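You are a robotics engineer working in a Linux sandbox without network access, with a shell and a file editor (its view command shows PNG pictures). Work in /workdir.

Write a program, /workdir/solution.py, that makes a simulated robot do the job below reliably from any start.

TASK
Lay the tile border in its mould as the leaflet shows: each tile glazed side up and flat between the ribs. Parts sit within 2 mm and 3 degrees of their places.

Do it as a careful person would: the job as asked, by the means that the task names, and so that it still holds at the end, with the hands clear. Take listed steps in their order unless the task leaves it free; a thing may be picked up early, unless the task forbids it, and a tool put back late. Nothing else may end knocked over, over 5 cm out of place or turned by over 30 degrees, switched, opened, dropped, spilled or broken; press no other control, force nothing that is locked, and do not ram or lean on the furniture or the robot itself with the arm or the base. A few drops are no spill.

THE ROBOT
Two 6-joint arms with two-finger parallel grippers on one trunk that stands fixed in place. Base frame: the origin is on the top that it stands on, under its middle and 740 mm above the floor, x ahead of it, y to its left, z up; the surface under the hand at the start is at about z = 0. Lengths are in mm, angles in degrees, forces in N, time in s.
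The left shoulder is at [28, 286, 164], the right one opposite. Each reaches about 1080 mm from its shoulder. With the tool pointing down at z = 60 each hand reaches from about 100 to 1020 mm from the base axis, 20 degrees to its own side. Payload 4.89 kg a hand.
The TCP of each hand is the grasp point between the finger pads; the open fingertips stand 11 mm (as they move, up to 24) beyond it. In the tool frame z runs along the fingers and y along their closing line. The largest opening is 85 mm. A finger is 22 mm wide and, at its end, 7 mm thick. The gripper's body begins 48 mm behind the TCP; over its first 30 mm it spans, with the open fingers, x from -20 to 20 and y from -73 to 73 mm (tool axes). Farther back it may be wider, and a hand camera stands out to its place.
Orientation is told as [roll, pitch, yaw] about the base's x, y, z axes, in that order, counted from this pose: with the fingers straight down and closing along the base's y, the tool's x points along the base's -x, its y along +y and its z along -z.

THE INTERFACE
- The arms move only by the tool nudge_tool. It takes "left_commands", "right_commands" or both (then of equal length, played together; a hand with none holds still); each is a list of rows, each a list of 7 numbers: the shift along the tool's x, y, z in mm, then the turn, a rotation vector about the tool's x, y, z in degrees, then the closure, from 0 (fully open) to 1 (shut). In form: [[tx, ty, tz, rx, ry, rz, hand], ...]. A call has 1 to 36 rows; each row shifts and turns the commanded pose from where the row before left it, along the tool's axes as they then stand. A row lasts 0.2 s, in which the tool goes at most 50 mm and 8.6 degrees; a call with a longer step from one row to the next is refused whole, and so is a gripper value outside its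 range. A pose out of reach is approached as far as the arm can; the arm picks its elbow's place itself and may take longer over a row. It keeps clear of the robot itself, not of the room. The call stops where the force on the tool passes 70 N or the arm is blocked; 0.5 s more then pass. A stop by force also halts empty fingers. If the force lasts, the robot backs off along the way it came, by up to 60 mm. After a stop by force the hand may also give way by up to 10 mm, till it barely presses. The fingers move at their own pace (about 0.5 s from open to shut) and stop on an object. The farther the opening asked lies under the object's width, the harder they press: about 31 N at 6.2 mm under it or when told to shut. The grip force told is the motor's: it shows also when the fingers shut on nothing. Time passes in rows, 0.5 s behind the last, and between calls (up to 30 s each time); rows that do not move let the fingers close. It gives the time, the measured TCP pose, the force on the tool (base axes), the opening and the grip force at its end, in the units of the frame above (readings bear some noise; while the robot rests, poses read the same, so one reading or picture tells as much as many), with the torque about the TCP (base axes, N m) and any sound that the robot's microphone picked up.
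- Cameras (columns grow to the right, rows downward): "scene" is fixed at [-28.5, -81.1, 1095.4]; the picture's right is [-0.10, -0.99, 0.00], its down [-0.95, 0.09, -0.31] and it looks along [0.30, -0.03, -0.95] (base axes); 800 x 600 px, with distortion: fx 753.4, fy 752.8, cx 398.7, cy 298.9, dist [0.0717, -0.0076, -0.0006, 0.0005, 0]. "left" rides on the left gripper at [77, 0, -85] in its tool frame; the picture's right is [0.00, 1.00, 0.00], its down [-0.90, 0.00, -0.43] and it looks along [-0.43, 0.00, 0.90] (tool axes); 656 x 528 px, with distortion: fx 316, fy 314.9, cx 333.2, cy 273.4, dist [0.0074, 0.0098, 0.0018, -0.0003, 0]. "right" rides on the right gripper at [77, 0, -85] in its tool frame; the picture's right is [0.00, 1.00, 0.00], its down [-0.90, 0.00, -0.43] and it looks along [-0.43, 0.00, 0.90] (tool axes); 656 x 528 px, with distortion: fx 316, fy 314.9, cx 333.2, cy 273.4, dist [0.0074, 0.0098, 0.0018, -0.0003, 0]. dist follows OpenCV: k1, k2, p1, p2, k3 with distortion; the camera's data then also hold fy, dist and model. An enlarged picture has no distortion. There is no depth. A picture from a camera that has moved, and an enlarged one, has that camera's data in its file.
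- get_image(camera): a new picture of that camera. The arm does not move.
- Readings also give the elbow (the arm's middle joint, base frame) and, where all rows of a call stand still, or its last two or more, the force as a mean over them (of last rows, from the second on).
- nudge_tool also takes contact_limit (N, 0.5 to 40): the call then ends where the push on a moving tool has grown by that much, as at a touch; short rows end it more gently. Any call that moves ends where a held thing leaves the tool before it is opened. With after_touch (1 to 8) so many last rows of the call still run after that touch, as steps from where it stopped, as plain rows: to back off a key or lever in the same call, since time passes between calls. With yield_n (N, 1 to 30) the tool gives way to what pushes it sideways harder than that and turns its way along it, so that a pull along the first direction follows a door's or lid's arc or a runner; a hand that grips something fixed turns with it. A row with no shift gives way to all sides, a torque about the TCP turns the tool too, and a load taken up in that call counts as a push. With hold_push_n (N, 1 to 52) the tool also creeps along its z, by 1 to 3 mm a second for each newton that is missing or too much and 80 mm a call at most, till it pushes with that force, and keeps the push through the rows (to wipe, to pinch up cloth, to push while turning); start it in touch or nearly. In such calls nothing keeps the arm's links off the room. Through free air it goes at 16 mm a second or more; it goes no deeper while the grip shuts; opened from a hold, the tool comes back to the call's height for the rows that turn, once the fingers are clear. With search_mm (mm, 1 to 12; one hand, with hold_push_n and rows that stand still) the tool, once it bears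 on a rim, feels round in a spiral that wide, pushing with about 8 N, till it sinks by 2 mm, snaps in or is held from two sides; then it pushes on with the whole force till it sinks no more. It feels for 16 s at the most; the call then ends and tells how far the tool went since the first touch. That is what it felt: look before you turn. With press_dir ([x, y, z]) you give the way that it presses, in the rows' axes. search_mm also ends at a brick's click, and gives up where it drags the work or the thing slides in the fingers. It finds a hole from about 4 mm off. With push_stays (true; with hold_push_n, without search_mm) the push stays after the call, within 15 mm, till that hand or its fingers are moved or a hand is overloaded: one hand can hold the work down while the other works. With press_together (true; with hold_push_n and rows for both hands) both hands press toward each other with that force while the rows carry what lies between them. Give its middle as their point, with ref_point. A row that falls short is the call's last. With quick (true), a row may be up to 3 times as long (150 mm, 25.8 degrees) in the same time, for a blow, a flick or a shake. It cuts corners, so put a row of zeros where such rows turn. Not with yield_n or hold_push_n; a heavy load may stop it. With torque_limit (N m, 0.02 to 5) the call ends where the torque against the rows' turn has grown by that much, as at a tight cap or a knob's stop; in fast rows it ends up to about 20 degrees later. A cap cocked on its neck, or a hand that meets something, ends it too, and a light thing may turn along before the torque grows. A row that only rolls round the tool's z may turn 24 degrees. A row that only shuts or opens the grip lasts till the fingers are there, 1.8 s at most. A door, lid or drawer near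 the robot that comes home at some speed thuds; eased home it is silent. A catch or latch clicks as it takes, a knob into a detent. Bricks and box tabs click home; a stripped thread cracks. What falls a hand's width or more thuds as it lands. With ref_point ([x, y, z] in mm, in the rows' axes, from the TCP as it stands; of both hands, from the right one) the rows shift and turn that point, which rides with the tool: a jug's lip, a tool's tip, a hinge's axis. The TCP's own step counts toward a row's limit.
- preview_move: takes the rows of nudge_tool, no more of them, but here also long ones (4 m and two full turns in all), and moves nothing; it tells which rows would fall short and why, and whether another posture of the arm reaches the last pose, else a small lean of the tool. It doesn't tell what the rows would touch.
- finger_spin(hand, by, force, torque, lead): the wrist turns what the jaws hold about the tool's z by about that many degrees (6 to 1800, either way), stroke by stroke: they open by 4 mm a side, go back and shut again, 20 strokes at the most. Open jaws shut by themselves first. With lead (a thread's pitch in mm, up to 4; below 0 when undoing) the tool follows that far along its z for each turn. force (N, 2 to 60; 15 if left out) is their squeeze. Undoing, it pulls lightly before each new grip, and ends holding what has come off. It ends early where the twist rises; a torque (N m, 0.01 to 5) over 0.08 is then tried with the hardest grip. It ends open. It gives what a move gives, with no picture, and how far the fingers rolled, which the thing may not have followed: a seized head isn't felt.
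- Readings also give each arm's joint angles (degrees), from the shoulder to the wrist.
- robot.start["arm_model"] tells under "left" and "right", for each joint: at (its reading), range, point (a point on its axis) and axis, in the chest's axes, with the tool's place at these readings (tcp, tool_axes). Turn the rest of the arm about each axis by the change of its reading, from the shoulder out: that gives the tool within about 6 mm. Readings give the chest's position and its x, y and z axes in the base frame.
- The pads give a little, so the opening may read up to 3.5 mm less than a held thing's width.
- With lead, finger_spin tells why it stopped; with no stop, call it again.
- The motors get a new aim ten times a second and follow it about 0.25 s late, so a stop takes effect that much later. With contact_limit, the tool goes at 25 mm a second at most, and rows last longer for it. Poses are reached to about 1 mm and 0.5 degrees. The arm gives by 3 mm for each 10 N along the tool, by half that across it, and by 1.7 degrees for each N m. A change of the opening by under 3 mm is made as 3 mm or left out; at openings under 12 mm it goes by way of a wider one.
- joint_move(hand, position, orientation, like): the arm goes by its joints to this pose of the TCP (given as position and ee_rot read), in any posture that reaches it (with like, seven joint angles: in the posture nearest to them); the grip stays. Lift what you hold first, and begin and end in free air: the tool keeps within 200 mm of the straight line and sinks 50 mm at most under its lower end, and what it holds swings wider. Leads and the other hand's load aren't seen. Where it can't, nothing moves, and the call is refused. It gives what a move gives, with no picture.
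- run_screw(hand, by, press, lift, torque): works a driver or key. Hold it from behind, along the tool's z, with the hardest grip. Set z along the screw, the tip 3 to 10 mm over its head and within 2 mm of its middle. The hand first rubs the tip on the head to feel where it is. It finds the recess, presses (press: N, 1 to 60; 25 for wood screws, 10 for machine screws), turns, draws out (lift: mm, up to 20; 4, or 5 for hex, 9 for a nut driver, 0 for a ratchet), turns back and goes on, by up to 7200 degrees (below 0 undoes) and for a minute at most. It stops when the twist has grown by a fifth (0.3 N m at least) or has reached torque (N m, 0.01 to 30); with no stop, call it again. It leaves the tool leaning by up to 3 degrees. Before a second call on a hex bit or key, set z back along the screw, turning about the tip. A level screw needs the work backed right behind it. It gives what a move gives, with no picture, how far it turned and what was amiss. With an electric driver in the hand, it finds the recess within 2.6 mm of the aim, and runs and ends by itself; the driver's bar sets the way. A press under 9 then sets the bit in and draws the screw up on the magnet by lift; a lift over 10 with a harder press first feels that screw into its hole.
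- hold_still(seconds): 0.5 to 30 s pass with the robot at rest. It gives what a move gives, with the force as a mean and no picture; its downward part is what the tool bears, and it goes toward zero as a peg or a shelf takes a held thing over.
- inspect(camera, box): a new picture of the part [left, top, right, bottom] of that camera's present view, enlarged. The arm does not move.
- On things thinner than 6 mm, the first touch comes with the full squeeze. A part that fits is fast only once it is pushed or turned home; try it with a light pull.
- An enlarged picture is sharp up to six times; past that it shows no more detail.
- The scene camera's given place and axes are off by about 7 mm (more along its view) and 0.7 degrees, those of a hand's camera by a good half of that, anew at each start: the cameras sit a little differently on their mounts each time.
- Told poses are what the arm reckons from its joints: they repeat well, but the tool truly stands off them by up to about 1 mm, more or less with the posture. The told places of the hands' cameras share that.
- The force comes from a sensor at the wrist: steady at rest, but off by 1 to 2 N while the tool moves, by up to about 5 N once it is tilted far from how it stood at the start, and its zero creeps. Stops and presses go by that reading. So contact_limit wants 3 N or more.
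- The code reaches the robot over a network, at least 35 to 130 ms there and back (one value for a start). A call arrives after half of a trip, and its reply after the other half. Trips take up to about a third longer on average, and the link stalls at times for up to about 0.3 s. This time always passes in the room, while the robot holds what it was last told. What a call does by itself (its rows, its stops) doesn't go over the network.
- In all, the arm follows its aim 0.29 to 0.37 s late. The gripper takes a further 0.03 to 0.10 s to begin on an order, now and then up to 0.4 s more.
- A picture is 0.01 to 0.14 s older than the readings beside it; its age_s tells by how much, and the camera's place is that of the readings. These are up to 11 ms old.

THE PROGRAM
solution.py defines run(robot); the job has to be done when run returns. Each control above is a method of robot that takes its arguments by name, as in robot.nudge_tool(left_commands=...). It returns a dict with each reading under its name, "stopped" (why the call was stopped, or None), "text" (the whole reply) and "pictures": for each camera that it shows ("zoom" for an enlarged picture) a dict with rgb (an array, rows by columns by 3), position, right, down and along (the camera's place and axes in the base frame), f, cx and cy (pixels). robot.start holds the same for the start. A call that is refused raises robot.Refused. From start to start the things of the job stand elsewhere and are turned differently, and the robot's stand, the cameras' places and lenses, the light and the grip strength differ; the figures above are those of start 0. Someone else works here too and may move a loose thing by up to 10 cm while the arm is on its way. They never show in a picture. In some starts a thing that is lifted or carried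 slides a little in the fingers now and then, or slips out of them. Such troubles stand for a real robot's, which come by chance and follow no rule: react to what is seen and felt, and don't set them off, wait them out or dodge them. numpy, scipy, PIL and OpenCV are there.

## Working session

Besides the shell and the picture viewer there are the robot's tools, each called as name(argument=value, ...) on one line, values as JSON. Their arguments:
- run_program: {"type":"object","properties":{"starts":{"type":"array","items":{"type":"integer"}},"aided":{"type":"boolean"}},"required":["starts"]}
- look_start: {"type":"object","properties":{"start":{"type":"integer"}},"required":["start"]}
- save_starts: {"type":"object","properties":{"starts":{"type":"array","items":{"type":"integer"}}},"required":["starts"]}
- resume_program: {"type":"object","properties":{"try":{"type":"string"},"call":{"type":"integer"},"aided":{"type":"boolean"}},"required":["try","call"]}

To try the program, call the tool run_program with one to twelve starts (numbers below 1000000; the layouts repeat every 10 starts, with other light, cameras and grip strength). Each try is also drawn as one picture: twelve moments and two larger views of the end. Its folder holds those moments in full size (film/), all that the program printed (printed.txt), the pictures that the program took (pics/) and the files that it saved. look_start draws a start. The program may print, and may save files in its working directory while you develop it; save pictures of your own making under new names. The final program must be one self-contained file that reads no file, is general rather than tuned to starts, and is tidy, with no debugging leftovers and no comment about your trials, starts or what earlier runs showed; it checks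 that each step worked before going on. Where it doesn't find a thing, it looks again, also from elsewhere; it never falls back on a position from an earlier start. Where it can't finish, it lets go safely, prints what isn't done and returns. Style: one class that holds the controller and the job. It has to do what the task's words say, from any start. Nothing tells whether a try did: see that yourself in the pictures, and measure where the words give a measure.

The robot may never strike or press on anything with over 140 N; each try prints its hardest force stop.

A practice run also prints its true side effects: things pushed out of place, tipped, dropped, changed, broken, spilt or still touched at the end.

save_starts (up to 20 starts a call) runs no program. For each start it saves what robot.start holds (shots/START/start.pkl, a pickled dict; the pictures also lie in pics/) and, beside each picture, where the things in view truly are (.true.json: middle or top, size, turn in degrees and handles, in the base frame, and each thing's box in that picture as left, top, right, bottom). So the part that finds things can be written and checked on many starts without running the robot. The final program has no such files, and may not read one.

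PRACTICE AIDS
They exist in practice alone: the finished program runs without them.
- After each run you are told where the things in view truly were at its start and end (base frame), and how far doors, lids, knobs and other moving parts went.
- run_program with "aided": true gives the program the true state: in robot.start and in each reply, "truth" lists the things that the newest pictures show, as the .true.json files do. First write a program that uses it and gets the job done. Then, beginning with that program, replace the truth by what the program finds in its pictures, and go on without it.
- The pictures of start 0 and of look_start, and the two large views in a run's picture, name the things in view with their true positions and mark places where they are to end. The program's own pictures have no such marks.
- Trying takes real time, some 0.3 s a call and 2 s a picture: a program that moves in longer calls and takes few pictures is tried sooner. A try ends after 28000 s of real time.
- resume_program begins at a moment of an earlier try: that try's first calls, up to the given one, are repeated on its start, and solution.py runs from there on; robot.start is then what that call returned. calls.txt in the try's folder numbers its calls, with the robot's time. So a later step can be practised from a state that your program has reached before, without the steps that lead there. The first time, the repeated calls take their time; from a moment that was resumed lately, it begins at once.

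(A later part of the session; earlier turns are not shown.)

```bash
        slide = down + forward * (offset[2] - CAMERA[2]) / CAMERA[0]
        if fit.edge < 0.35 or fit.colour < 0.2 or not -4.5 < slide < 9:
            return None
        if fit.colour > 0.75 and abs(sideways) < 2:
            hand.jaw_offsets.append(sideways)
        held.centre = held.centre + axes @ [0, np.median(hand.jaw_offsets or [0]), max(slide, 0)]
        return held

    def lay(self, hand, tile, grip, cell, yaw):
        """Take a tile with a square grip and put it into its cell."""
        offset = self.pick(hand, tile, grip)
        if offset is None:
            return
        home = self.in_cell(cell)
        if not self.carry(hand, tile, grip, upright(home.centre, home.centre[2] + offset[2], yaw), FLOOR):
            return
        view = self.look(hand)
        held = self.see_held(hand, view, tile, offset)
        in_place = held is None or self.track_mould(view, [held])
        if held is None or not in_place:
            self.set_down(hand, tile, grip, *(self.landing(hand, tile, grip) or (self.grip_pose(tile, grip), tile)))
            if not in_place:
                self.refind_mould(hand)
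            return
        home = self.in_cell(cell)
        pose = upright(view.pose[:3] + home.centre - held.centre, home.centre[2] + offset[2],
                       yaw + wrap(self.mould[3] - yaw, 180))
        self.feel(hand, [backed(pose, 14), backed(pose, 11)]) and self.feel(hand, [backed(pose, -2)])
        self.let_go(hand, LENGTH + 8)
        self.seat(hand, cell, home, pose[5])

    def refind_mould(self, hand):
        mould = self.sight_mould(hand)
        if mould is not None:
            self.mould = mould

    def seat(self, hand, cell, tile, yaw):
        """Press a tile home, sliding it there from where it lies and rubbing it in if it rests on a rib."""
        home = self.in_cell(cell)
        top = corners(tile)[:, 2].max() + tip_reach(PRESS_OPENING)
        over = upright(tile.centre, top + 8, yaw + wrap(heading(tile) - self.mould[3], 90 if cell.size[0] == LENGTH else 180))
        self.move(hand, self.way_to(hand, over, top + 8 if apart(hand.aim, over) < 5 else TRAVEL_HEIGHT))
        self.set_jaws(hand, PRESS_OPENING)
        height = self.touch(hand, at_height(over, LAID_TOP + tip_reach(PRESS_OPENING) - 5))
        for radius in (3, 5):
            if height is None or height < LAID_TOP + 1.3:
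                break
            middle = upright(home.centre, hand.aim[2], yaw)
            rub = [middle + np.r_[turn(yaw=yaw + angle)[:, 0] * radius, 0, 0, 0] for angle in (0, 180, 90, 270, 45, 225, 135, 315)]
            self.move(hand, [middle] + rub + [middle] * 3, step=3.5, hold_push_n=5)
            height = self.pose(hand)[2] - tip_reach(PRESS_OPENING)
        self.move(hand, [backed(hand.aim, 10)])
        self.go(hand, upright(home.centre, TRAVEL_HEIGHT, yaw), 66)
        cell.laid = height is not None and abs(height - LAID_TOP) < 1.3 and glaze_share(self.look(hand, CLOSE_UP), home) > 0.5
        if not cell.laid:
            self.search(home.centre)

    def try_cell(self, cell):
        """One step toward filling a cell: lay its tile, or bring it to where it can be laid from."""
        home = self.in_cell(cell)
        tiles = [tile for tile in self.loose if kind(tile) == kind(cell)]
        if not tiles:
            self.search()
            return
        # A tile that is in the way on the mould goes first, then the one that is easiest to reach.
        tile = min(tiles, key=lambda tile: (clearance(corners(tile), [self.plate()]).min() > 10 and tile.centre[2] < FLOOR,
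                                            -min(apart(tile.centre, hand.base) for hand in self.hands)))
        off = apart(tile.centre, home.centre)
        for hand in self.hands_by_nearness(tile.centre):
            self.use(hand)
            yaw = self.laying_yaw(hand, cell)
            if yaw is None:
                continue
            if off < 6 and tile.centre[2] < LAID_TOP and abs(wrap(heading(tile) - self.mould[3], 90)) < 8 and tilt(tile) < 14:
                self.forget(tile)
                return self.seat(hand, cell, tile, yaw)
            for grip in self.grips(hand, tile):
                if grip.square and self.can_work_at(hand, self.grip_pose(tile, grip)):
                    return self.lay(hand, tile, grip, cell, yaw)
            if self.shift(tile):
                return
            if off < 45:
                self.forget(tile)
                return self.seat(hand, cell, tile, yaw)
        self.refind(tile)

    def check_border(self):
        """Look at the whole border; a cell that doesn't show its tile counts as empty again."""
        views = self.look_around(self.active, self.mould, 260)
        for cell in self.cells:
            if cell.laid and views:
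                cell.laid = max(glaze_share(view, self.in_cell(cell)) for view in views) > 0.5

    # ------------------------------------------------------------ the whole job

    def prepare(self):
        """Learn the mould, the pattern and the kit; give what stands in the way, if anything."""
        for hand in self.hands:
            self.move(hand, self.way_to(hand, upright([400, hand.side * 330], 330, 0), 340))
        for hand in self.hands:
            for _ in range(3):
                mould = self.mould if self.mould is not None else self.sight_mould(hand)
                if mould is not None and self.calibrate_hand(hand, mould):
                    break
            else:
                return 'the mould was not found'
            if hand is self.hands[0]:
                continue
        if not self.read_leaflet():
            return 'the leaflet could not be read'
        for hand in self.hands:
            self.survey(hand)
        self.search()
        outlines = np.vstack([corners(box)[:, :2] for box in [self.plate()] + self.loose])
        self.mat = cv2.convexHull(outlines.astype(np.float32))[:, 0]
        return None

    def work(self):
        trouble = self.prepare()
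        if trouble:
            return trouble
        for _ in range(3):
            for cell in self.cells:
                for _ in range(8):
                    if not cell.laid:
                        self.try_cell(cell)
            self.check_border()
            if all(cell.laid for cell in self.cells):
                return None
        return 'some tiles could not be laid'

    def finish(self, trouble):
        """Set down what is still held, take the hands away and tell what isn't done."""
        for hand in self.hands:
            if hand.holding:
                self.feel(hand, [at_height(hand.aim, MAT + 15)])
                self.let_go(hand, self.gap(hand) + 10)
        if self.active:
            self.park(self.active)
        if trouble:
            print('Not done:', trouble)
        for cell in self.cells:
            if not cell.laid:
                print(f'Not laid: the {cell.glaze or "unknown"} tile at u = {cell.u:.0f} mm, v = {cell.v:.0f} mm')


def run(robot):
    layer = TileLayer(robot)
    try:
        trouble = layer.work()
    except robot.Refused as refusal:
        trouble = f'a call was refused ({refusal})'
    layer.finish(trouble)
E
cat > dev/suffix.py <<'E'

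# ======== dev only
import pickle, time, traceback
np.set_printoptions(precision=1, suppress=True, linewidth=200)
_LOG = []; _OUT = []
def say(*a): _OUT.append(' '.join(str(x) for x in a))
def _t(t): return f"{t.glaze}{int(t.size[0])} {t.centre} yaw {heading(t):.1f} tilt {tilt(t):.1f}" + (f" e{t.edge:.2f} c{t.colour:.2f}" if hasattr(t,'edge') else '')
def _s(x):
    if isinstance(x, Record):
        if hasattr(x, 'side'): return x.name
        if hasattr(x, 'centre') and hasattr(x,'glaze'): return _t(x)
        if hasattr(x, 'u'): return f'cell({x.glaze},{x.u},{x.v})'
        if hasattr(x, 'square'): return f'grip(w{x.width} d{x.depth} op{x.opening} sq{x.square})'
        if hasattr(x, 'share'): return f'fit({x.mould} {x.share:.2f} n{x.seen.sum()})'
        return 'rec'
    if isinstance(x, (list, tuple)): return '[' + ', '.join(_s(y) for y in x) + ']'
    if isinstance(x, np.ndarray) and x.size > 12: return 'arr'
    if isinstance(x, float): return f'{x:.2f}'
    return str(x)
def _trace(name, before=True):
    f = getattr(TileLayer, name)
    def g(self, *a, **k):
        if before: say('>', name, *[_s(x) for x in a], 't', self.reading['time_s'])
        r = f(self, *a, **k)
        if r is not None or not before: say('<', name, _s(r))
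        return r
    setattr(TileLayer, name, g)
for _n in 'try_cell pick lay seat shift set_down refind scan calibrate_hand sight_mould read_leaflet check_border'.split(): _trace(_n)
for _n in 'touch carry see_held'.split(): _trace(_n, False)
_move = TileLayer.move
def _m(self, hand, way, opening=None, step=40, **o):
    r = _move(self, hand, way, opening, step, **o); L = self.reading
    say('   mv', hand.name[0], way[-1], 'err', self.pose(hand) - way[-1], 'op', self.gap(hand), 'F', L[hand.name + '_contact_force'], list(o.values()) or '', (L['stopped'] or '')[30:75])
    return r
TileLayer.move = _m
_mv = make_view
def make_view(picture, pose, opening, hand):
    _LOG.append(dict(picture=dict(picture), pose=pose.copy(), opening=opening, hand=Record(**{k: (v.copy() if hasattr(v, 'copy') else v) for k, v in vars(hand).items()}), line=len(_OUT)))
    say('   pic', len(_LOG) - 1); v = _mv(picture, pose, opening, hand); v.index = len(_LOG) - 1
    return v
_ft = find_tiles
_FINDS = []
def find_tiles(views, *a):
    t = time.time(); _FINDS.append(pickle.dumps(([v.index for v in views], a))); r = _ft(views, *a)
    say('   find', len(_FINDS) - 1, a[0], f'{time.time()-t:.1f}s'); [say('      ', _t(x)) for x in r]
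    return r
_fit = fit_tile
def fit_tile(views, colours, guess, *a):
    r = _fit(views, colours, guess, *a)
    if len(views) == 1: say('   fit', _t(r), 'd', r.centre - guess.centre)
    return r
_fm = fit_mould
def fit_mould(view, mould, cuts, sight, reaches, st):
    r = _fm(view, mould, cuts, sight, reaches, st)
    if reaches[0] < 9: say('   mould', _s(r), 'd', r.mould - mould)
    return r
_cal = calibrate
def calibrate(*a):
    r = _cal(*a); say('   cal', len(a[0]), _s(r)); return r
_gs = glaze_share
def glaze_share(v, t):
    r = _gs(v, t)
    if r < 0.9: say('   share', t.glaze, round(r, 2))
    return r
_run = run
def run(robot):
    t = time.time()
    try: _run(robot)
    except Exception: print(traceback.format_exc()[-1500:])
    finally:
        open('trace.txt', 'w').write('\n'.join(_OUT)); pickle.dump((_LOG, _FINDS), open('log.pkl', 'wb'))
        print('scans', sum(l.startswith('> scan') for l in _OUT), 'seats', sum(l.startswith('> seat') for l in _OUT), 'shifts', sum(l.startswith('> shift') for l in _OUT), 'lost', sum(l.startswith('< carry False') for l in _OUT), 'real', round(time.time() - t))
E
cat final.py dev/suffix.py > solution.py && python3 -c "import solution"
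```

```text
(no output)
```

run_program(starts=[1])

```text
start 1: the program ran to its end; ended at 65 s after 57 calls; force stops 0; side effects: none; picture: runs/007_start1/film.png
truly, at the start (base frame, mm): mosaic mould middle [244.0, 13.0, 16.0], turned -92.0 degrees; square yellow tile middle [353.0, 285.0, 15.0], turned -92.0 degrees; narrow red tile middle [252.0, -222.0, 15.0], turned -92.0 degrees; square green tile middle [266.0, 207.0, 15.0], turned -92.0 degrees; narrow brown tile middle [351.0, -164.0, 15.0], turned 179.0 degrees; narrow red tile middle [165.0, -275.0, 15.0], turned -92.0 degrees; narrow green tile middle [169.0, -165.0, 15.0], turned -92.0 degrees; square black tile middle [184.0, 290.0, 15.0], turned -92.0 degrees; square brown tile middle [351.0, 205.0, 15.0], turned -92.0 degrees; narrow red tile middle [335.0, -280.0, 15.0], turned -92.0 degrees; narrow black tile middle [167.0, -220.0, 15.0], turned -92.0 degrees; narrow green tile middle [254.0, -167.0, 15.0], turned -92.0 degrees; square yellow tile middle [268.0, 287.0, 15.0], turned -92.0 degrees; narrow red tile middle [337.0, -225.0, 15.0], turned -92.0 degrees; narrow yellow tile middle [250.0, -277.0, 15.0], turned -92.0 degrees; leaflet middle [550.0, -428.0, 133.0], turned -85.0 degrees
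truly, at the end (base frame, mm): mosaic mould middle [244.0, 13.0, 16.0], turned -92.0 degrees; narrow red tile middle [252.0, -222.0, 15.0], turned -92.0 degrees; narrow brown tile middle [351.0, -164.0, 15.0], turned 179.0 degrees; narrow red tile middle [335.0, -280.0, 15.0], turned -92.0 degrees; narrow green tile middle [254.0, -167.0, 15.0], turned -92.0 degrees; narrow red tile middle [337.0, -225.0, 15.0], turned -92.0 degrees; narrow yellow tile middle [250.0, -277.0, 15.0], turned -92.0 degrees; leaflet middle [550.0, -428.0, 133.0], turned -85.0 degrees; orange t-shirt middle [286.0, 473.0, 31.0], its own corners (two of the hem, then the upper outer ends) [[254.0, 462.0, 9.0], [280.0, 455.0, 1.0], [344.0, 387.0, 1.0], [259.0, 573.0, 2.0]], the middle of its top edge [330.0, 490.0, 2.0], 22% lying open
Not done: the mould was not found
scans 0 seats 0 shifts 0 lost 0 real 95
```

```bash
cd /workdir && ls && wc -l final.py && cat runs/007_start1/trace.txt | head -150
```

```text
base2.py
base_dev.py
dev
final.py
geo.py
mont.py
my
pics
runs
shots
showlog.py
solution.py
start0
1086 final.py
   mv r [ 400. -330.  330.    0.    0.    0.] err [-0.8 -0.2 -0.2  0.   0.   0. ] op 85.1 F [0.4, 0.3, -0.2]  
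   mv l [400. 330. 330.   0.   0.   0.] err [-0.5 -0.6 -0.3 -0.1 -0.1  0. ] op 85.1 F [-0.2, -0.3, 0.3]  
> sight_mould right t 5.2
   mv r [330. -60. 330.   0.  10.   0.] err [-0.1  0.1 -0.5 -0.3  0.   0. ] op 85.1 F [0.1, 0.0, 0.0]  
   pic 0
< sight_mould [252.5   8.8  19.  -91.6]
> calibrate_hand right [252.5   8.8  19.  -91.6] t 7.5
   mv r [252.5   8.8 170.    0.    0.   -1.6] err [0.4 0.7 0.8 0.2 0.2 0.1] op 85.1 F [0.6, 0.2, 0.1]  
   pic 1
   mv r [252.5   8.8 100.    0.    0.  -91.6] err [ 1.1  1.2  0.1  0.   0.  -0.1] op 85.1 F [0.0, 0.2, 0.0]  
   pic 2
   mv r [252.5   8.8 100.    0.    0.   88.4] err [ 0.8  1.6 -0.1  0.2 -0.2  0.1] op 85.1 F [0.5, 0.3, 0.1]  
   pic 3
   mv r [254.7  88.8  80.    0.    0.   88.4] err [-0.1 -0.6 -0.1 -0.2 -0.1  0.1] op 85.1 F [0.0, 0.2, -0.4]  
   pic 4
   mv r [250.3 -71.1  80.    0.    0.   88.4] err [ 0.2  0.2 -0.2 -0.2 -0.2  0.1] op 85.1 F [0.3, 0.4, -0.1]  
   pic 5
< calibrate_hand False
> sight_mould right t 22.6
   mv r [330. -60. 330.   0.  10.   0.] err [-0.5  0.2  0.3 -0.1  0.  -0.3] op 85.1 F [0.0, 0.5, -0.7]  
   pic 6
< sight_mould [252.2   7.7  19.  -91.6]
> calibrate_hand right [252.2   7.7  19.  -91.6] t 26.4
   mv r [252.2   7.7 170.    0.    0.   -1.6] err [ 0.3 -0.9 -0.5 -0.2 -0.2  0.4] op 85.1 F [0.6, 0.3, -0.3]  
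   pic 7
   mv r [252.2   7.7 100.    0.    0.  -91.6] err [ 0.2 -0.2  0.3 -0.3  0.   0.3] op 85.1 F [0.0, 0.6, 0.2]  
   pic 8
   mv r [252.2   7.7 100.    0.    0.   88.4] err [ 0.1  0.1  0.1  0.1 -0.1  0.2] op 85.1 F [-0.3, 0.7, -0.7]  
   pic 9
   mv r [254.4  87.6  80.    0.    0.   88.4] err [-0.2 -0.   0.2  0.1 -0.1  0.1] op 85.1 F [0.1, 0.4, 0.4]  
   pic 10
   mv r [250.  -72.3  80.    0.    0.   88.4] err [ 0.  -0.4  0.1  0.2 -0.2  0.1] op 85.1 F [-0.1, 0.8, 0.5]  
   pic 11
< calibrate_hand False
> sight_mould right t 41.7
   mv r [330. -60. 330.   0.  10.   0.] err [-0.5 -0.5  0.3  0.2 -0.3 -0.2] op 85.1 F [0.0, 0.5, -0.1]  
   pic 12
< sight_mould [252.4   8.   19.  -91.5]
> calibrate_hand right [252.4   8.   19.  -91.5] t 45.4
   mv r [252.4   8.  170.    0.    0.   -1.5] err [-0.6 -0.7 -0.2 -0.1  0.2  0. ] op 85.1 F [0.1, 0.5, -0.1]  
   pic 13
   mv r [252.4   8.  100.    0.    0.  -91.5] err [-0.4 -0.4  0.5 -0.2 -0.1 -0.1] op 85.1 F [-0.3, 0.5, 0.1]  
   pic 14
   mv r [252.4   8.  100.    0.    0.   88.5] err [-0.9 -0.5 -0.1  0.  -0.1  0.1] op 85.1 F [-0.4, 0.2, -0.2]  
   pic 15
   mv r [254.6  87.9  80.    0.    0.   88.5] err [-0.6 -0.3  0.1  0.   0.  -0.1] op 85.1 F [0.0, 0.3, 0.2]  
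   pic 16
   mv r [250.3 -72.   80.    0.    0.   88.5] err [ 0.7 -1.   0.   0.1 -0.2 -0.1] op 85.1 F [-0.5, 0.7, 0.0]  
   pic 17
< calibrate_hand False
   mv r [ 400. -330.  330.    0.    0.    0.] err [ 0.9  1.   0.8  0.   0.  -0.1] op 85.1 F [-0.5, 0.3, -0.3]  
```

```bash
cd /workdir && sed -n 1,520p final.py
```

```text
"""Lay a tile border in its mould as the leaflet shows.

Each hand's camera is first calibrated on the mould's ribs. The ribs give the cells, the leaflet
their glazes. The tiles are then found, laid row by row, pressed home and checked.

Lengths are in mm and angles in degrees. A pose is [x, y, z, roll, pitch, yaw] of the TCP. The
mould is [x, y, z, yaw] of the middle of its floor; u runs along it, v away from its blue strip.
"""
import itertools
from types import SimpleNamespace as Record

import cv2
import numpy as np
from scipy.optimize import least_squares
from scipy.spatial.transform import Rotation

# The mould. Each hand's heights are shifted so that the floor, as it feels it, lies at FLOOR.
FLOOR, PLATE_THICKNESS = 19.0, 10.0
PLATE = np.array([[-138, -72], [138, -72], [138, 60], [-138, 60]], np.float32)
FLOOR_TINT = np.array([0.88, 1.0, 1.12])
STRIP_V = -63.4
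PITCH, UNITS, ROW = 26.0, 10, 52.0
RIB_HEIGHT, RIB_FOOT, RIB_CREST = 4.0, 1.05, 0.25
ALL_CUTS = [(row, k) for row in (1, -1) for k in range(UNITS + 1)]

# The tiles. Their z axis points out of the glazed face.
LENGTH, THICKNESS, JOINT, ROUNDING = 49.0, 12.0, 3.0, 1.5
HUES = {'red': (7, 11), 'brown': (27.5, 8.5), 'yellow': (45.5, 9), 'green': (77, 18)}
GLAZES = list(HUES) + ['black']
MAT = FLOOR - PLATE_THICKNESS
LAID_TOP = FLOOR + THICKNESS

# The hands.
DOWN = np.diag([-1.0, 1.0, -1.0])
FULL_OPENING, PRESS_OPENING = 85.0, 24.0
CAMERA = np.array([77.0, 0.0, -85.0])
WRIST_LENGTH, WRIST_NEAREST = 260.0, 243.0
STANDOFF, TRAVEL_HEIGHT, CARRY_LEVEL = 58.0, 95.0, LAID_TOP + 7.0
CLOSE_UP = [170, 130, 498, 394]

UP = np.array([0.0, 0.0, 1.0])
CORNERS = np.array(list(itertools.product((-1.0, 1.0), repeat=3)))
EDGES = [(axis, signs) for axis in range(3) for signs in itertools.product((-1.0, 1.0), repeat=2)]
EDGE_SIDES = np.array([np.insert(signs, axis, 0.0) for axis, signs in EDGES])
EDGE_WAYS = np.eye(3)[[axis for axis, _ in EDGES]]
FACE_SPOTS = np.array([[x, y, 1] for x in (-0.75, -0.3, 0.3, 0.75) for y in (-0.85, -0.3, 0.3, 0.85)])


# ---------------------------------------------------------------- geometry

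def turn(roll=0.0, pitch=0.0, yaw=0.0):
    return Rotation.from_euler('xyz', [roll, pitch, yaw], degrees=True).as_matrix()


def wrap(angle, period=360.0):
    return (angle + period / 2) % period - period / 2


def ramp(value, zero, one):
    return np.clip((value - zero) / (one - zero), 0, 1)


def apart(a, b):
    """The level distance between two points."""
    return float(np.hypot(a[0] - b[0], a[1] - b[1]))


def tool_axes(pose):
    return turn(*pose[3:]) @ DOWN


def pose_of(position, axes):
    return np.r_[position, Rotation.from_matrix(axes @ DOWN).as_euler('xyz', degrees=True)]


def upright(point, z, yaw):
    return np.array([point[0], point[1], z, 0.0, 0.0, yaw])


def at_height(pose, z):
    return np.r_[pose[:2], z, pose[3:]]


def backed(pose, distance):
    """The pose drawn back along the fingers."""
    return np.r_[pose[:3] - distance * tool_axes(pose)[:, 2], pose[3:]]


def gaze(target, distance, lean, yaw):
    """The pose whose camera has the target in the free middle of its picture."""
    line = turn(pitch=-12) @ UP
    return np.r_[target - turn(0, lean, yaw) @ DOWN @ (CAMERA + distance * line), 0, lean, yaw]


def on_mould(mould, uvz):
    return mould[:3] + np.asarray(uvz, float) @ turn(yaw=mould[3]).T


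def corners(box):
    return box.centre + (CORNERS * box.size / 2) @ box.axes.T


def tilt(tile):
    return np.degrees(np.arccos(np.clip(tile.axes[2, 2], -1, 1)))


def heading(tile):
    return np.degrees(np.arctan2(-tile.axes[0, 1], tile.axes[1, 1]))


def kind(tile):
    return tile.glaze, tile.size[0]


def clearance(points, boxes):
    """How far each point lies outside the nearest box; below zero inside one."""
    nearest = np.full(points.shape[:-1], np.inf)
    for box in boxes:
        beyond = abs((points - box.centre) @ box.axes) - box.size / 2
        nearest = np.minimum(nearest, np.linalg.norm(np.maximum(beyond, 0), axis=-1) + np.minimum(beyond.max(-1), 0))
    return nearest


def tip_reach(opening):
    """How far the fingertips stand beyond the TCP."""
    return float(np.interp(opening, [25, 42.5, 49, 59, 68.5, 85], [23.9, 22.2, 21.2, 19.3, 16.8, 11.0]))


def gripper_parts(opening):
    """Pads, links and body in the tool's frame, each as the corners of a convex solid."""
    tip, inner = tip_reach(opening), opening / 2

    def slab(x, y0, y1, z):
        return [[side * x, y, z] for side in (-1, 1) for y in (y0, y1)]

    pad = slab(11, inner, inner + 7, tip) + slab(11, inner, inner + 9, tip - 38)
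    link = slab(8, inner + 4, inner + 13, tip - 9) + slab(16, inner + 6, inner + 30, tip - 38) + slab(21, 24, 73, -56)
    body = slab(21, -73, 73, -54) + slab(38, -73, 73, -70)
    return [np.array(part) * [1, side, 1] for part in (pad, link) for side in (-1, 1)] + [np.array(body)]


def hand_outline(opening):
    """Points on the hand, its camera and its wrist that could meet something first, in the tool's frame."""
    parts = gripper_parts(opening)
    pads = [(a + b) / 2 for pad in parts[:2] for a, b in itertools.combinations(pad[:4], 2)]
    pads += [point - rise * UP for pad in parts[:2] for point in pad[:4] for rise in (5, 10, 20)]
    behind = np.vstack([CAMERA + CORNERS * [25, 25, 15], CORNERS * [45, 45, 50] - 150 * UP])
    return np.vstack(parts + pads + [behind])


# ---------------------------------------------------------------- pictures

def make_view(picture, pose, opening, hand):
    """A picture as a pinhole view in balanced colours, with the hand's own fingers masked."""
    rgb, f = np.ascontiguousarray(picture['rgb']), picture['f']
    frame = np.full(rgb.shape[:2], 255, np.uint8)
    if picture.get('dist') is not None:
        lens, pinhole = (np.array([[f, 0, picture['cx']], [0, fy, picture['cy']], [0, 0, 1]])
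                         for fy in (picture.get('fy', f), f))
        rgb, frame = (cv2.undistort(image, lens, np.array(picture['dist'], float), None, pinhole) for image in (rgb, frame))
    axes = Rotation.from_matrix(np.stack([picture['right'], picture['down'], picture['along']], 1)).as_matrix()
    view = Record(rgb=(rgb * hand.gains).astype(np.float32), f=f, middle=np.array([picture['cx'], picture['cy']]),
                  told=(picture['position'] - hand.shift, axes), pose=pose, slopes={},
                  frame=cv2.erode(frame, np.ones((5, 5), np.uint8), borderValue=0) == 255)
    set_mount(view, hand.mount)
    parts = [pose[:3] + part @ tool_axes(pose).T for part in gripper_parts(opening)]
    view.sight = view.frame & ~cover(view, parts, int(f / 100 * (0.5 if hand.calibrated else 8)))
    view.white = max(np.percentile(view.rgb.max(2)[view.sight], 85), 1.0)
    view.glaze = glaze_maps(cv2.GaussianBlur(view.rgb, (0, 0), 0.8), view.white)
    red, green, blue = np.log(view.rgb + 0.12 * view.white).transpose(2, 0, 1)
    view.tones = np.dstack([(red + green + blue) / 3, 2 * (red - green), 2 * (green - blue)]).astype(np.float32)
    return view


def set_mount(view, mount):
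    """Correct the camera's told place by a shift and a rotation vector in its own axes."""
    position, axes = view.told
    view.eye = position + axes @ mount[:3]
    view.axes = axes @ Rotation.from_rotvec(mount[3:], degrees=True).as_matrix()


def project(view, points):
    local = (points - view.eye) @ view.axes
    return local[..., :2] / np.maximum(local[..., 2:], 5.0) * view.f + view.middle


def onto_level(view, pixels, z):
    rays = np.c_[(pixels - view.middle) / view.f, np.ones(len(pixels))] @ view.axes.T
    return view.eye + rays * (z - view.eye[2]) / np.minimum(rays[:, 2:], -0.05)


def sample(image, pixels):
    """The image's values at the pixels; zero outside it."""
    image = image.astype(np.float32, copy=False)
    rows = pixels.reshape(-1, pixels.shape[-2], 2).astype(np.float32)
    parts = [cv2.remap(image, rows[i:i + 30000], None, cv2.INTER_LINEAR) for i in range(0, len(rows), 30000)]
    return np.concatenate(parts).reshape(pixels.shape[:-1] + image.shape[2:])


def cover(view, solids, grow=0):
    """The pixels that convex solids take up."""
    mask = np.zeros(view.frame.shape, np.uint8)
    for points in solids:
        cv2.fillConvexPoly(mask, cv2.convexHull(np.round(project(view, points).clip(-4000, 4000)).astype(np.int32)), 1)
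    return cv2.dilate(mask, np.ones((2 * grow + 1,) * 2, np.uint8)) > 0


def glaze_maps(rgb, white):
    """For each glaze, how much each pixel looks like it, from 0 to 1."""
    hue, vivid, value = cv2.split(cv2.cvtColor((rgb / white).astype(np.float32), cv2.COLOR_RGB2HSV))
    coloured = ramp(vivid * value / (value + 0.04), 0.19, 0.31)
    maps = {name: coloured * ramp(abs(wrap(hue - middle)), span + 3, span - 3) for name, (middle, span) in HUES.items()}
    bluish = ramp((rgb[..., 2] - rgb[..., 0]) / (rgb[..., 2] + 5), 0.05, 0.18)
    maps['black'] = ramp(value + 0.2 * bluish, 0.5, 0.32) * ramp(vivid * value, 0.13, 0.07)
    return maps


# ---------------------------------------------------------------- the mould

def rib_spots(cuts):
    """Points on the ribs' feet, five for each cross rib first, and the direction across the rib at each."""
    spots = [[(k - UNITS / 2) * PITCH, row * v, 0, 1, 0, 0] for row, k in cuts for v in (8, 17, 26, 35, 44)]
    spots += [[(k + part - UNITS / 2) * PITCH, v, 0, 0, 1, 0]
              for v in (-ROW, 0, ROW) for k in range(UNITS) for part in (0.3, 0.7)]
    return np.hsplit(np.array(spots, float), 2)


def rib_outline(view, mould, ribs):
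    """Where the ribs should show: middle, half width, direction across, and one mm along."""
    spots, across = ribs
    points = [spots, spots + across[:, [1, 0, 2]]]
    points += [spots + side * width * across + z * UP
               for side in (-1, 1) for width, z in ((RIB_FOOT, 0), (RIB_CREST, RIB_HEIGHT))]
    pixels = project(view, on_mould(mould, np.stack(points)))
    along = pixels[1] - pixels[0]
    normal = along[:, ::-1] * [1, -1] / np.linalg.norm(along, axis=1, keepdims=True)
    offsets = ((pixels[2:] - pixels[0]) * normal).sum(-1)
    low, high = offsets.min(0)[:, None], offsets.max(0)[:, None]
    return pixels[0] + normal * (low + high) / 2, (high - low) / 2, normal, along


def measure_ribs(view, mould, ribs, reach, sight):
    """The light ridges that lie within reach of where the ribs should show."""
    middle, half, normal, along = rib_outline(view, mould, ribs)
    scale = np.linalg.norm(along, axis=1, keepdims=True)
    steps, gap = np.linspace(-reach, reach, 41) * scale, np.maximum(0.8, 0.3 * scale)
    grey = cv2.GaussianBlur(np.log(view.rgb.mean(2) + 10), (0, 0), 0.7)

    def level(offset):
        line = middle[:, None] + normal[:, None] * (steps + offset)[..., None]
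        return np.mean([sample(grey, line + k * along[:, None]) for k in (-3, -1.5, 0, 1.5, 3)], 0)

    rise, fall = level(gap - half) - level(-gap - half), level(half - gap) - level(half + gap)
    weaker = np.minimum(rise, fall)
    best = np.arange(len(middle)), (weaker + 0.25 * (rise + fall)).argmax(1)
    seen = sample(sight, middle) > 0.99
    return Record(pixels=middle + normal * steps[best][:, None], weights=normal / scale,
                  seen=seen, good=seen & (weaker[best] > 0.06))


def rib_errors(view, mould, ribs, found):
    return ((rib_outline(view, mould, ribs)[0] - found.pixels) * found.weights).sum(1)


def fit_mould(view, mould, cuts, sight, reaches, stiffness):
    """The mould moved onto the ribs in one view, with the rib points that were seen and that matched."""
    ribs, start = rib_spots(cuts), mould

    def errors(pose):
        error = rib_errors(view, pose, ribs, found)[found.good]
        return np.r_[error / np.hypot(1, 4 * error / reach), (pose - start) * stiffness]

    for reach in reaches:
        found = measure_ribs(view, mould, ribs, reach, sight)
        mould = least_squares(errors, mould).x
    matched = found.good & (abs(rib_errors(view, mould, ribs, found)) < 0.7)
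    return Record(mould=mould, seen=found.seen, matched=matched, share=matched.sum() / max(found.seen.sum(), 10))


def find_mould(view, cuts):
    """The fit that matches the most ribs among those begun from anything like the blue strip, or None."""
    red, green, blue = view.rgb.transpose(2, 0, 1)
    vivid = (blue - red > 0.42 * blue + 4) & (blue > 1.2 * green) & view.sight
    count, labels = cv2.connectedComponents(vivid.astype(np.uint8))
    fits = []
    for label in np.flatnonzero(np.bincount(labels[vivid], minlength=count) > 40):
        points = onto_level(view, np.argwhere(labels == label)[:, ::-1], FLOOR)[:, :2].astype(np.float32)
        centre, size, _ = cv2.minAreaRect(points)
        if 62 < max(size) < 100 and 4 < min(size) < 18:
            along = np.linalg.eigh(np.cov(points.T))[1][:, 1]
            for x, y in (along, -along):
                guess = np.r_[centre + STRIP_V * np.array([y, -x]), FLOOR, np.degrees(np.arctan2(y, x))]
                fits.append(fit_mould(view, guess, cuts, view.sight, (9, 6, 3, 1.5), [0.01, 0.01, 0.01, 0.05]))
    return max(fits, key=lambda fit: fit.matched.sum(), default=None)


def calibrate(views, fits, cuts, floor):
    """The camera's mount and the mould's pose that agree with all views, and the error that is left."""
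    ribs, moulds = rib_spots(cuts), [fit.mould for fit in fits]
    state = np.r_[np.zeros(6), moulds[0][[0, 1, 3]]]

    def errors(x):
        parts = [0.1 * x[:3], 1.5 * x[3:6]]
        for view, found in zip(views, founds):
            set_mount(view, x[:6])
            parts.append(rib_errors(view, np.insert(x[6:], 2, floor), ribs, found)[found.good])
        return np.concatenate(parts)

    for _ in range(3):
        founds = [measure_ribs(view, mould, ribs, 1.5, view.sight) for view, mould in zip(views, moulds)]
        for view, mould, found in zip(views, moulds, founds):
            found.good &= abs(rib_errors(view, mould, ribs, found)) < 0.8
        state = least_squares(errors, state).x
        error = np.median(abs(errors(state)))
        moulds = [np.insert(state[6:], 2, floor)] * len(views)
    return state[:6], moulds[0], error


def present_cuts(fits):
    """The cross ribs that the fits of ALL_CUTS really met."""
    seen, matched = (sum(getattr(fit, name)[:5 * len(ALL_CUTS)].reshape(-1, 5).sum(1) for fit in fits)
                     for name in ('seen', 'matched'))
    return [cut for cut, met in zip(ALL_CUTS, matched > 0.45 * seen) if met or cut[1] in (0, UNITS)]


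def cells_between(cuts):
    """The cells in the leaflet's order: the far row, then the row by the strip, each from left to right."""
    cells = []
    for row in (1, -1):
        marks = sorted(k for r, k in cuts if r == row)
        cells += [Record(u=(a + b - UNITS) / 2 * PITCH, v=row * ROW / 2, glaze=None, laid=False,
                         size=np.array([(b - a) * PITCH - JOINT, LENGTH, THICKNESS]))
                  for a, b in zip(marks, marks[1:])]
    return cells


# ---------------------------------------------------------------- the leaflet

def dark_quads(view):
    """Four-cornered dark pictures on light paper, as corner pixels running anticlockwise."""
    least = cv2.GaussianBlur(view.rgb.min(2), (0, 0), 0.7)
    quads = []
    for span, share in itertools.product((61, 161), (0.4, 0.5, 0.62)):
        paper = cv2.morphologyEx(least, cv2.MORPH_CLOSE, np.ones((span, span), np.uint8))
        ink = cv2.morphologyEx((least < share * paper).astype(np.uint8), cv2.MORPH_OPEN, np.ones((3, 3), np.uint8))
        for outline in cv2.findContours(ink, cv2.RETR_LIST, cv2.CHAIN_APPROX_SIMPLE)[0]:
            hull = cv2.convexHull(outline)
            quad = cv2.approxPolyDP(hull, 0.025 * cv2.arcLength(hull, True), True)[:, 0].astype(np.float32)
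            if len(quad) == 4 and cv2.contourArea(outline) > max(800, 0.9 * cv2.contourArea(hull)):
                quads.append(quad if cv2.contourArea(quad, oriented=True) < 0 else quad[::-1])
    return quads


def read_panel(view, quad, cells):
    """How sure it is that the quad shows the finished border, and the glaze that it gives each cell."""
    warp = cv2.getPerspectiveTransform(PLATE, quad)

    def patch(u, v, du, dv):
        grid = [[u + a * du, v + b * dv] for a, b in itertools.product(np.linspace(-1, 1, 7), repeat=2)]
        return sample(view.rgb, cv2.perspectiveTransform(np.array([grid]), warp))

    red, _, blue = np.array([patch(0, STRIP_V + dv, 25, 1.5)[0].mean(0) for dv in (-3, 0, 3)]).T
    if ((blue - red) / (blue + 5)).max() < 0.3:
        return 0.0, []
    white = max(np.median([patch(u, 0, 3, 50).max(2) for u in (-146, 146)]), 1.0)
    shares = [[share.mean() for share in glaze_maps(patch(cell.u, cell.v, cell.size[0] / 2 - 6, 15), white).values()]
              for cell in cells]
    glazes, ranked = [GLAZES[k] for k in np.argmax(shares, 1)], np.sort(shares, 1)
    return (ranked[:, -1] - ranked[:, -2]).min() * (len(set(glazes)) > 2), glazes


def read_pattern(view, cells):
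    readings = [read_panel(view, np.roll(quad, k, 0), cells) for quad in dark_quads(view) for k in range(4)]
    return max(readings, default=(0.0, []))


# ---------------------------------------------------------------- the tiles

def evidence(view, colour, near, blur):
    """A view's slopes and a glaze map, smoothed by blur mm at the distance of a point."""
    scale = view.f / max((near - view.eye) @ view.axes[:, 2], 40.0)
    sigma = 0.7 * 1.25 ** max(round(np.log(blur * scale / 0.7) / np.log(1.25)), 0)
    if sigma not in view.slopes:
        tones = cv2.GaussianBlur(view.tones, (0, 0), sigma)
        sight = cv2.erode(view.sight.astype(np.float32), np.ones((2 * int(sigma / 2) + 1,) * 2))[..., None]
        view.slopes[sigma] = [np.dstack([cv2.Sobel(tones, -1, dx, 1 - dx, ksize=1, scale=1.25 * np.hypot(sigma, 0.8)) * sight,
                                         sight]) for dx in (1, 0)]
    return Record(view=view, slopes=view.slopes[sigma], margin=1.5 * scale + sigma,
                  colour=cv2.GaussianBlur(colour, (0, 0), sigma / 2))


def box_score(seen, centres, axes, size):
    """How well each of many poses of a tile matches one view: by its edges, and by its glaze."""
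    view, half = seen.view, size / 2 - 0.15
    eye = np.einsum('nji,nj->ni', axes, view.eye - centres)
    facing = (EDGE_SIDES * eye[:, None] - abs(EDGE_SIDES) * half) / np.linalg.norm(eye, axis=1)[:, None, None]
    fronts = (facing > 0).sum(2)
    weight = np.where(fronts == 1, 1.0, 0.6 * (fronts == 2) * ramp(np.where(facing > 0, facing, 1).min(2), 0, 0.15))

    def pixels(local):
        return project(view, centres[:, None] + local @ axes.transpose(0, 2, 1)).astype(np.float32)

    bulge = (abs(facing).sum(2, keepdims=True) - abs(facing)) * abs(EDGE_SIDES)
    middles = EDGE_SIDES * (half - ROUNDING + ROUNDING * bulge / np.linalg.norm(bulge, axis=2, keepdims=True))
    starts = pixels(middles - 0.85 * half * EDGE_WAYS)
    runs = pixels(middles + 0.85 * half * EDGE_WAYS) - starts
    length = np.linalg.norm(runs, axis=2) + 1e-6
    normal = runs[..., ::-1] * np.float32([1, -1]) / length[..., None]
    normal *= np.sign(((starts - pixels(np.zeros((1, 3)))) * normal).sum(2, keepdims=True))

    shown = weight > 0
    points = starts[shown][:, None] + runs[shown][:, None] * np.linspace(0, 1, 8, dtype=np.float32)[:, None]
    normal = normal[shown][:, None]
    across, down = (sample(slopes, points) for slopes in seen.slopes)
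    slope = (across[..., :3] * normal[..., :1] + down[..., :3] * normal[..., 1:]).reshape(-1, 2, 4, 3).mean(2)
    strength = np.linalg.norm(slope, axis=2)
    edge, rim = np.zeros((2,) + weight.shape)
    edge[shown] = (strength / (strength + 0.3)).mean(1) + 0.3 * (1 - across[..., 3].mean(1))
    rim[shown] = sample(seen.colour, points + normal * seen.margin).mean(1)
    face = sample(seen.colour, pixels(FACE_SPOTS * half * np.where(UP > 0, np.sign(eye), 1)[:, None])).mean(1)
    return (np.average(edge, 1, weight * length), face - np.average(rim, 1, length * (fronts == 1)))


def fit_tile(views, colours, guess, spread, count=400, solids=()):
    """The pose near a guess that matches the views best and stays out of the solids.

    spread is how far it may shift along and turn about the base's axes. The search keeps several
    poses alive and shakes them less and less, in ever sharper pictures.
    """
    rng, spread = np.random.default_rng(0), np.array(spread, float)
    inner = np.vstack([CORNERS, EDGE_SIDES, np.zeros(3)]) * (guess.size / 2 - ROUNDING)

    def poses(x):
        tipped, spun = (Rotation.from_rotvec(x[:, 3:] * mask, degrees=True) for mask in (1 - UP, UP))
        return guess.centre + x[:, :3], (tipped * spun).as_matrix() @ guess.axes

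    def scores(x):
        centres, axes = poses(x)
        edge, colour = np.mean([box_score(seen, centres, axes, guess.size) for seen in layers], 0)
        sunk = np.maximum(-clearance(centres[:, None] + inner @ axes.transpose(0, 2, 1), solids).min(1), 0)
        return edge + 0.6 * colour - 0.03 * sunk, edge, colour

    kept, width = np.vstack([np.zeros(6), rng.uniform(-1, 1, (count, 6)) * spread]), max(count // 100, 8)
    for blur in (2.5, 1.2, 0.6, 0.3):
        layers = [evidence(view, colour, guess.centre, blur) for view, colour in zip(views, colours)]
        unlike = []
        for x in kept[np.argsort(-scores(kept)[0])]:
            if len(unlike) < width and all(abs((x - other) / [1, 1, 1, 3, 3, 3]).max() > blur for other in unlike):
                unlike.append(x)
        kept, width = np.array(unlike), max(width // 2, 2)
        for step in np.geomspace(1.3, 0.25, 4 if spread[3] == 0 else 8):
            shake = rng.normal(size=(len(kept), 40, 6)) * blur * step * [1, 1, 1, 2.5, 2.5, 2]
            shake *= rng.random(shake.shape) < 0.7
            shake[:, 0] = 0
            brood = np.clip(kept[:, None] + shake, -spread, spread)
            kept = brood[np.arange(len(kept)), scores(brood.reshape(-1, 6))[0].reshape(len(kept), -1).argmax(1)]
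    score, edge, colour = scores(kept)
    best = score.argmax()
    centres, axes = poses(kept)
    return Record(centre=centres[best], axes=axes[best], size=guess.size, glaze=guess.glaze,
                  score=score[best], edge=edge[best], colour=colour[best])


def glaze_share(view, tile):
    """How much of the tile's glazed face shows its glaze."""
    face = tile.centre + (FACE_SPOTS * tile.size / 2) @ tile.axes.T
    return float(sample(view.glaze[tile.glaze] * view.sight, project(view, face)).mean())


def fit_resting(views, colours, glaze, widths, point, solids, any_pose):
    """The tile at a point: flat on the mat or, with any_pose, however it has come to rest."""
    solids = [box for box in solids if apart(box.centre, point) < 60 + box.size.max() / 2]
    fits = []
    for width in widths:
        guess = Record(centre=np.r_[point[:2], MAT + THICKNESS / 2], axes=np.eye(3), glaze=glaze,
                       size=np.array([width, LENGTH, THICKNESS]))
        fits.append(fit_tile(views, colours, guess, (18, 18, 0, 0, 0, 92), 1000, solids))
        if any_pose:
            guess.centre[2] = FLOOR + 4
            others = [fit_tile(views, colours, guess, (20, 20, 20, lean, lean, 92), 3000, solids) for lean in (12, 55, 100)]
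            fits += [other for other in others if other.score > fits[-1].score + 0.03]
    return max(fits, key=lambda fit: fit.score)


def find_tiles(views, wanted, middle, reach, known, solids, any_pose):
    """The tiles of the wanted kinds within reach (x, y) of a point, other than the known ones."""
    grid = np.stack(np.meshgrid(*(np.arange(c - r, c + r, 3.0) for c, r in zip(middle, reach)), [FLOOR + 4]), -1)[:, :, 0]
    pixels = [project(view, grid) for view in views]
    seen = [sample(view.sight, at) for view, at in zip(views, pixels)]
    found = []
    for glaze in GLAZES:
        widths = sorted({width for name, width in wanted if name == glaze})
        untried = np.full(grid.shape[:2], bool(widths))
        for _ in range(8 + 2 * len(wanted)):
            others = [corners(tile) for tile in known + found if tile.glaze == glaze]
            free = [view.sight & ~cover(view, others, 1) for view in views]
            votes = sum(sample(view.glaze[glaze] * mask, at) for view, mask, at in zip(views, free, pixels))
            votes = (votes / np.maximum(sum(seen), 1.5)).astype(np.float32)
            votes = (cv2.GaussianBlur(votes, (0, 0), 3) - cv2.blur(votes, (35, 35))) * untried
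            if votes.max() < 0.15:
                break
            point = grid[np.unravel_index(votes.argmax(), votes.shape)]
            untried &= np.linalg.norm(grid - point, axis=2) > 22
            around = point + CORNERS * [15, 15, 0]
            using = [k for k, view in enumerate(views) if sample(view.sight, project(view, around)).min() > 0.5]
            if len(using) < 2:
                continue
            colours = [np.where(free[k], views[k].glaze[glaze], 0.3 * views[k].glaze[glaze]) for k in using]
            tile = fit_resting([views[k] for k in using], colours, glaze, widths, point, solids + known + found, any_pose)
            if tile.edge > 0.36 and tile.colour > 0.3 and tile.score > 0.7:
                found.append(tile)
    return found


# ---------------------------------------------------------------- the job

class TileLayer:
    """Drives the two arms, one at a time, and lays the border."""

    def __init__(self, robot):
```

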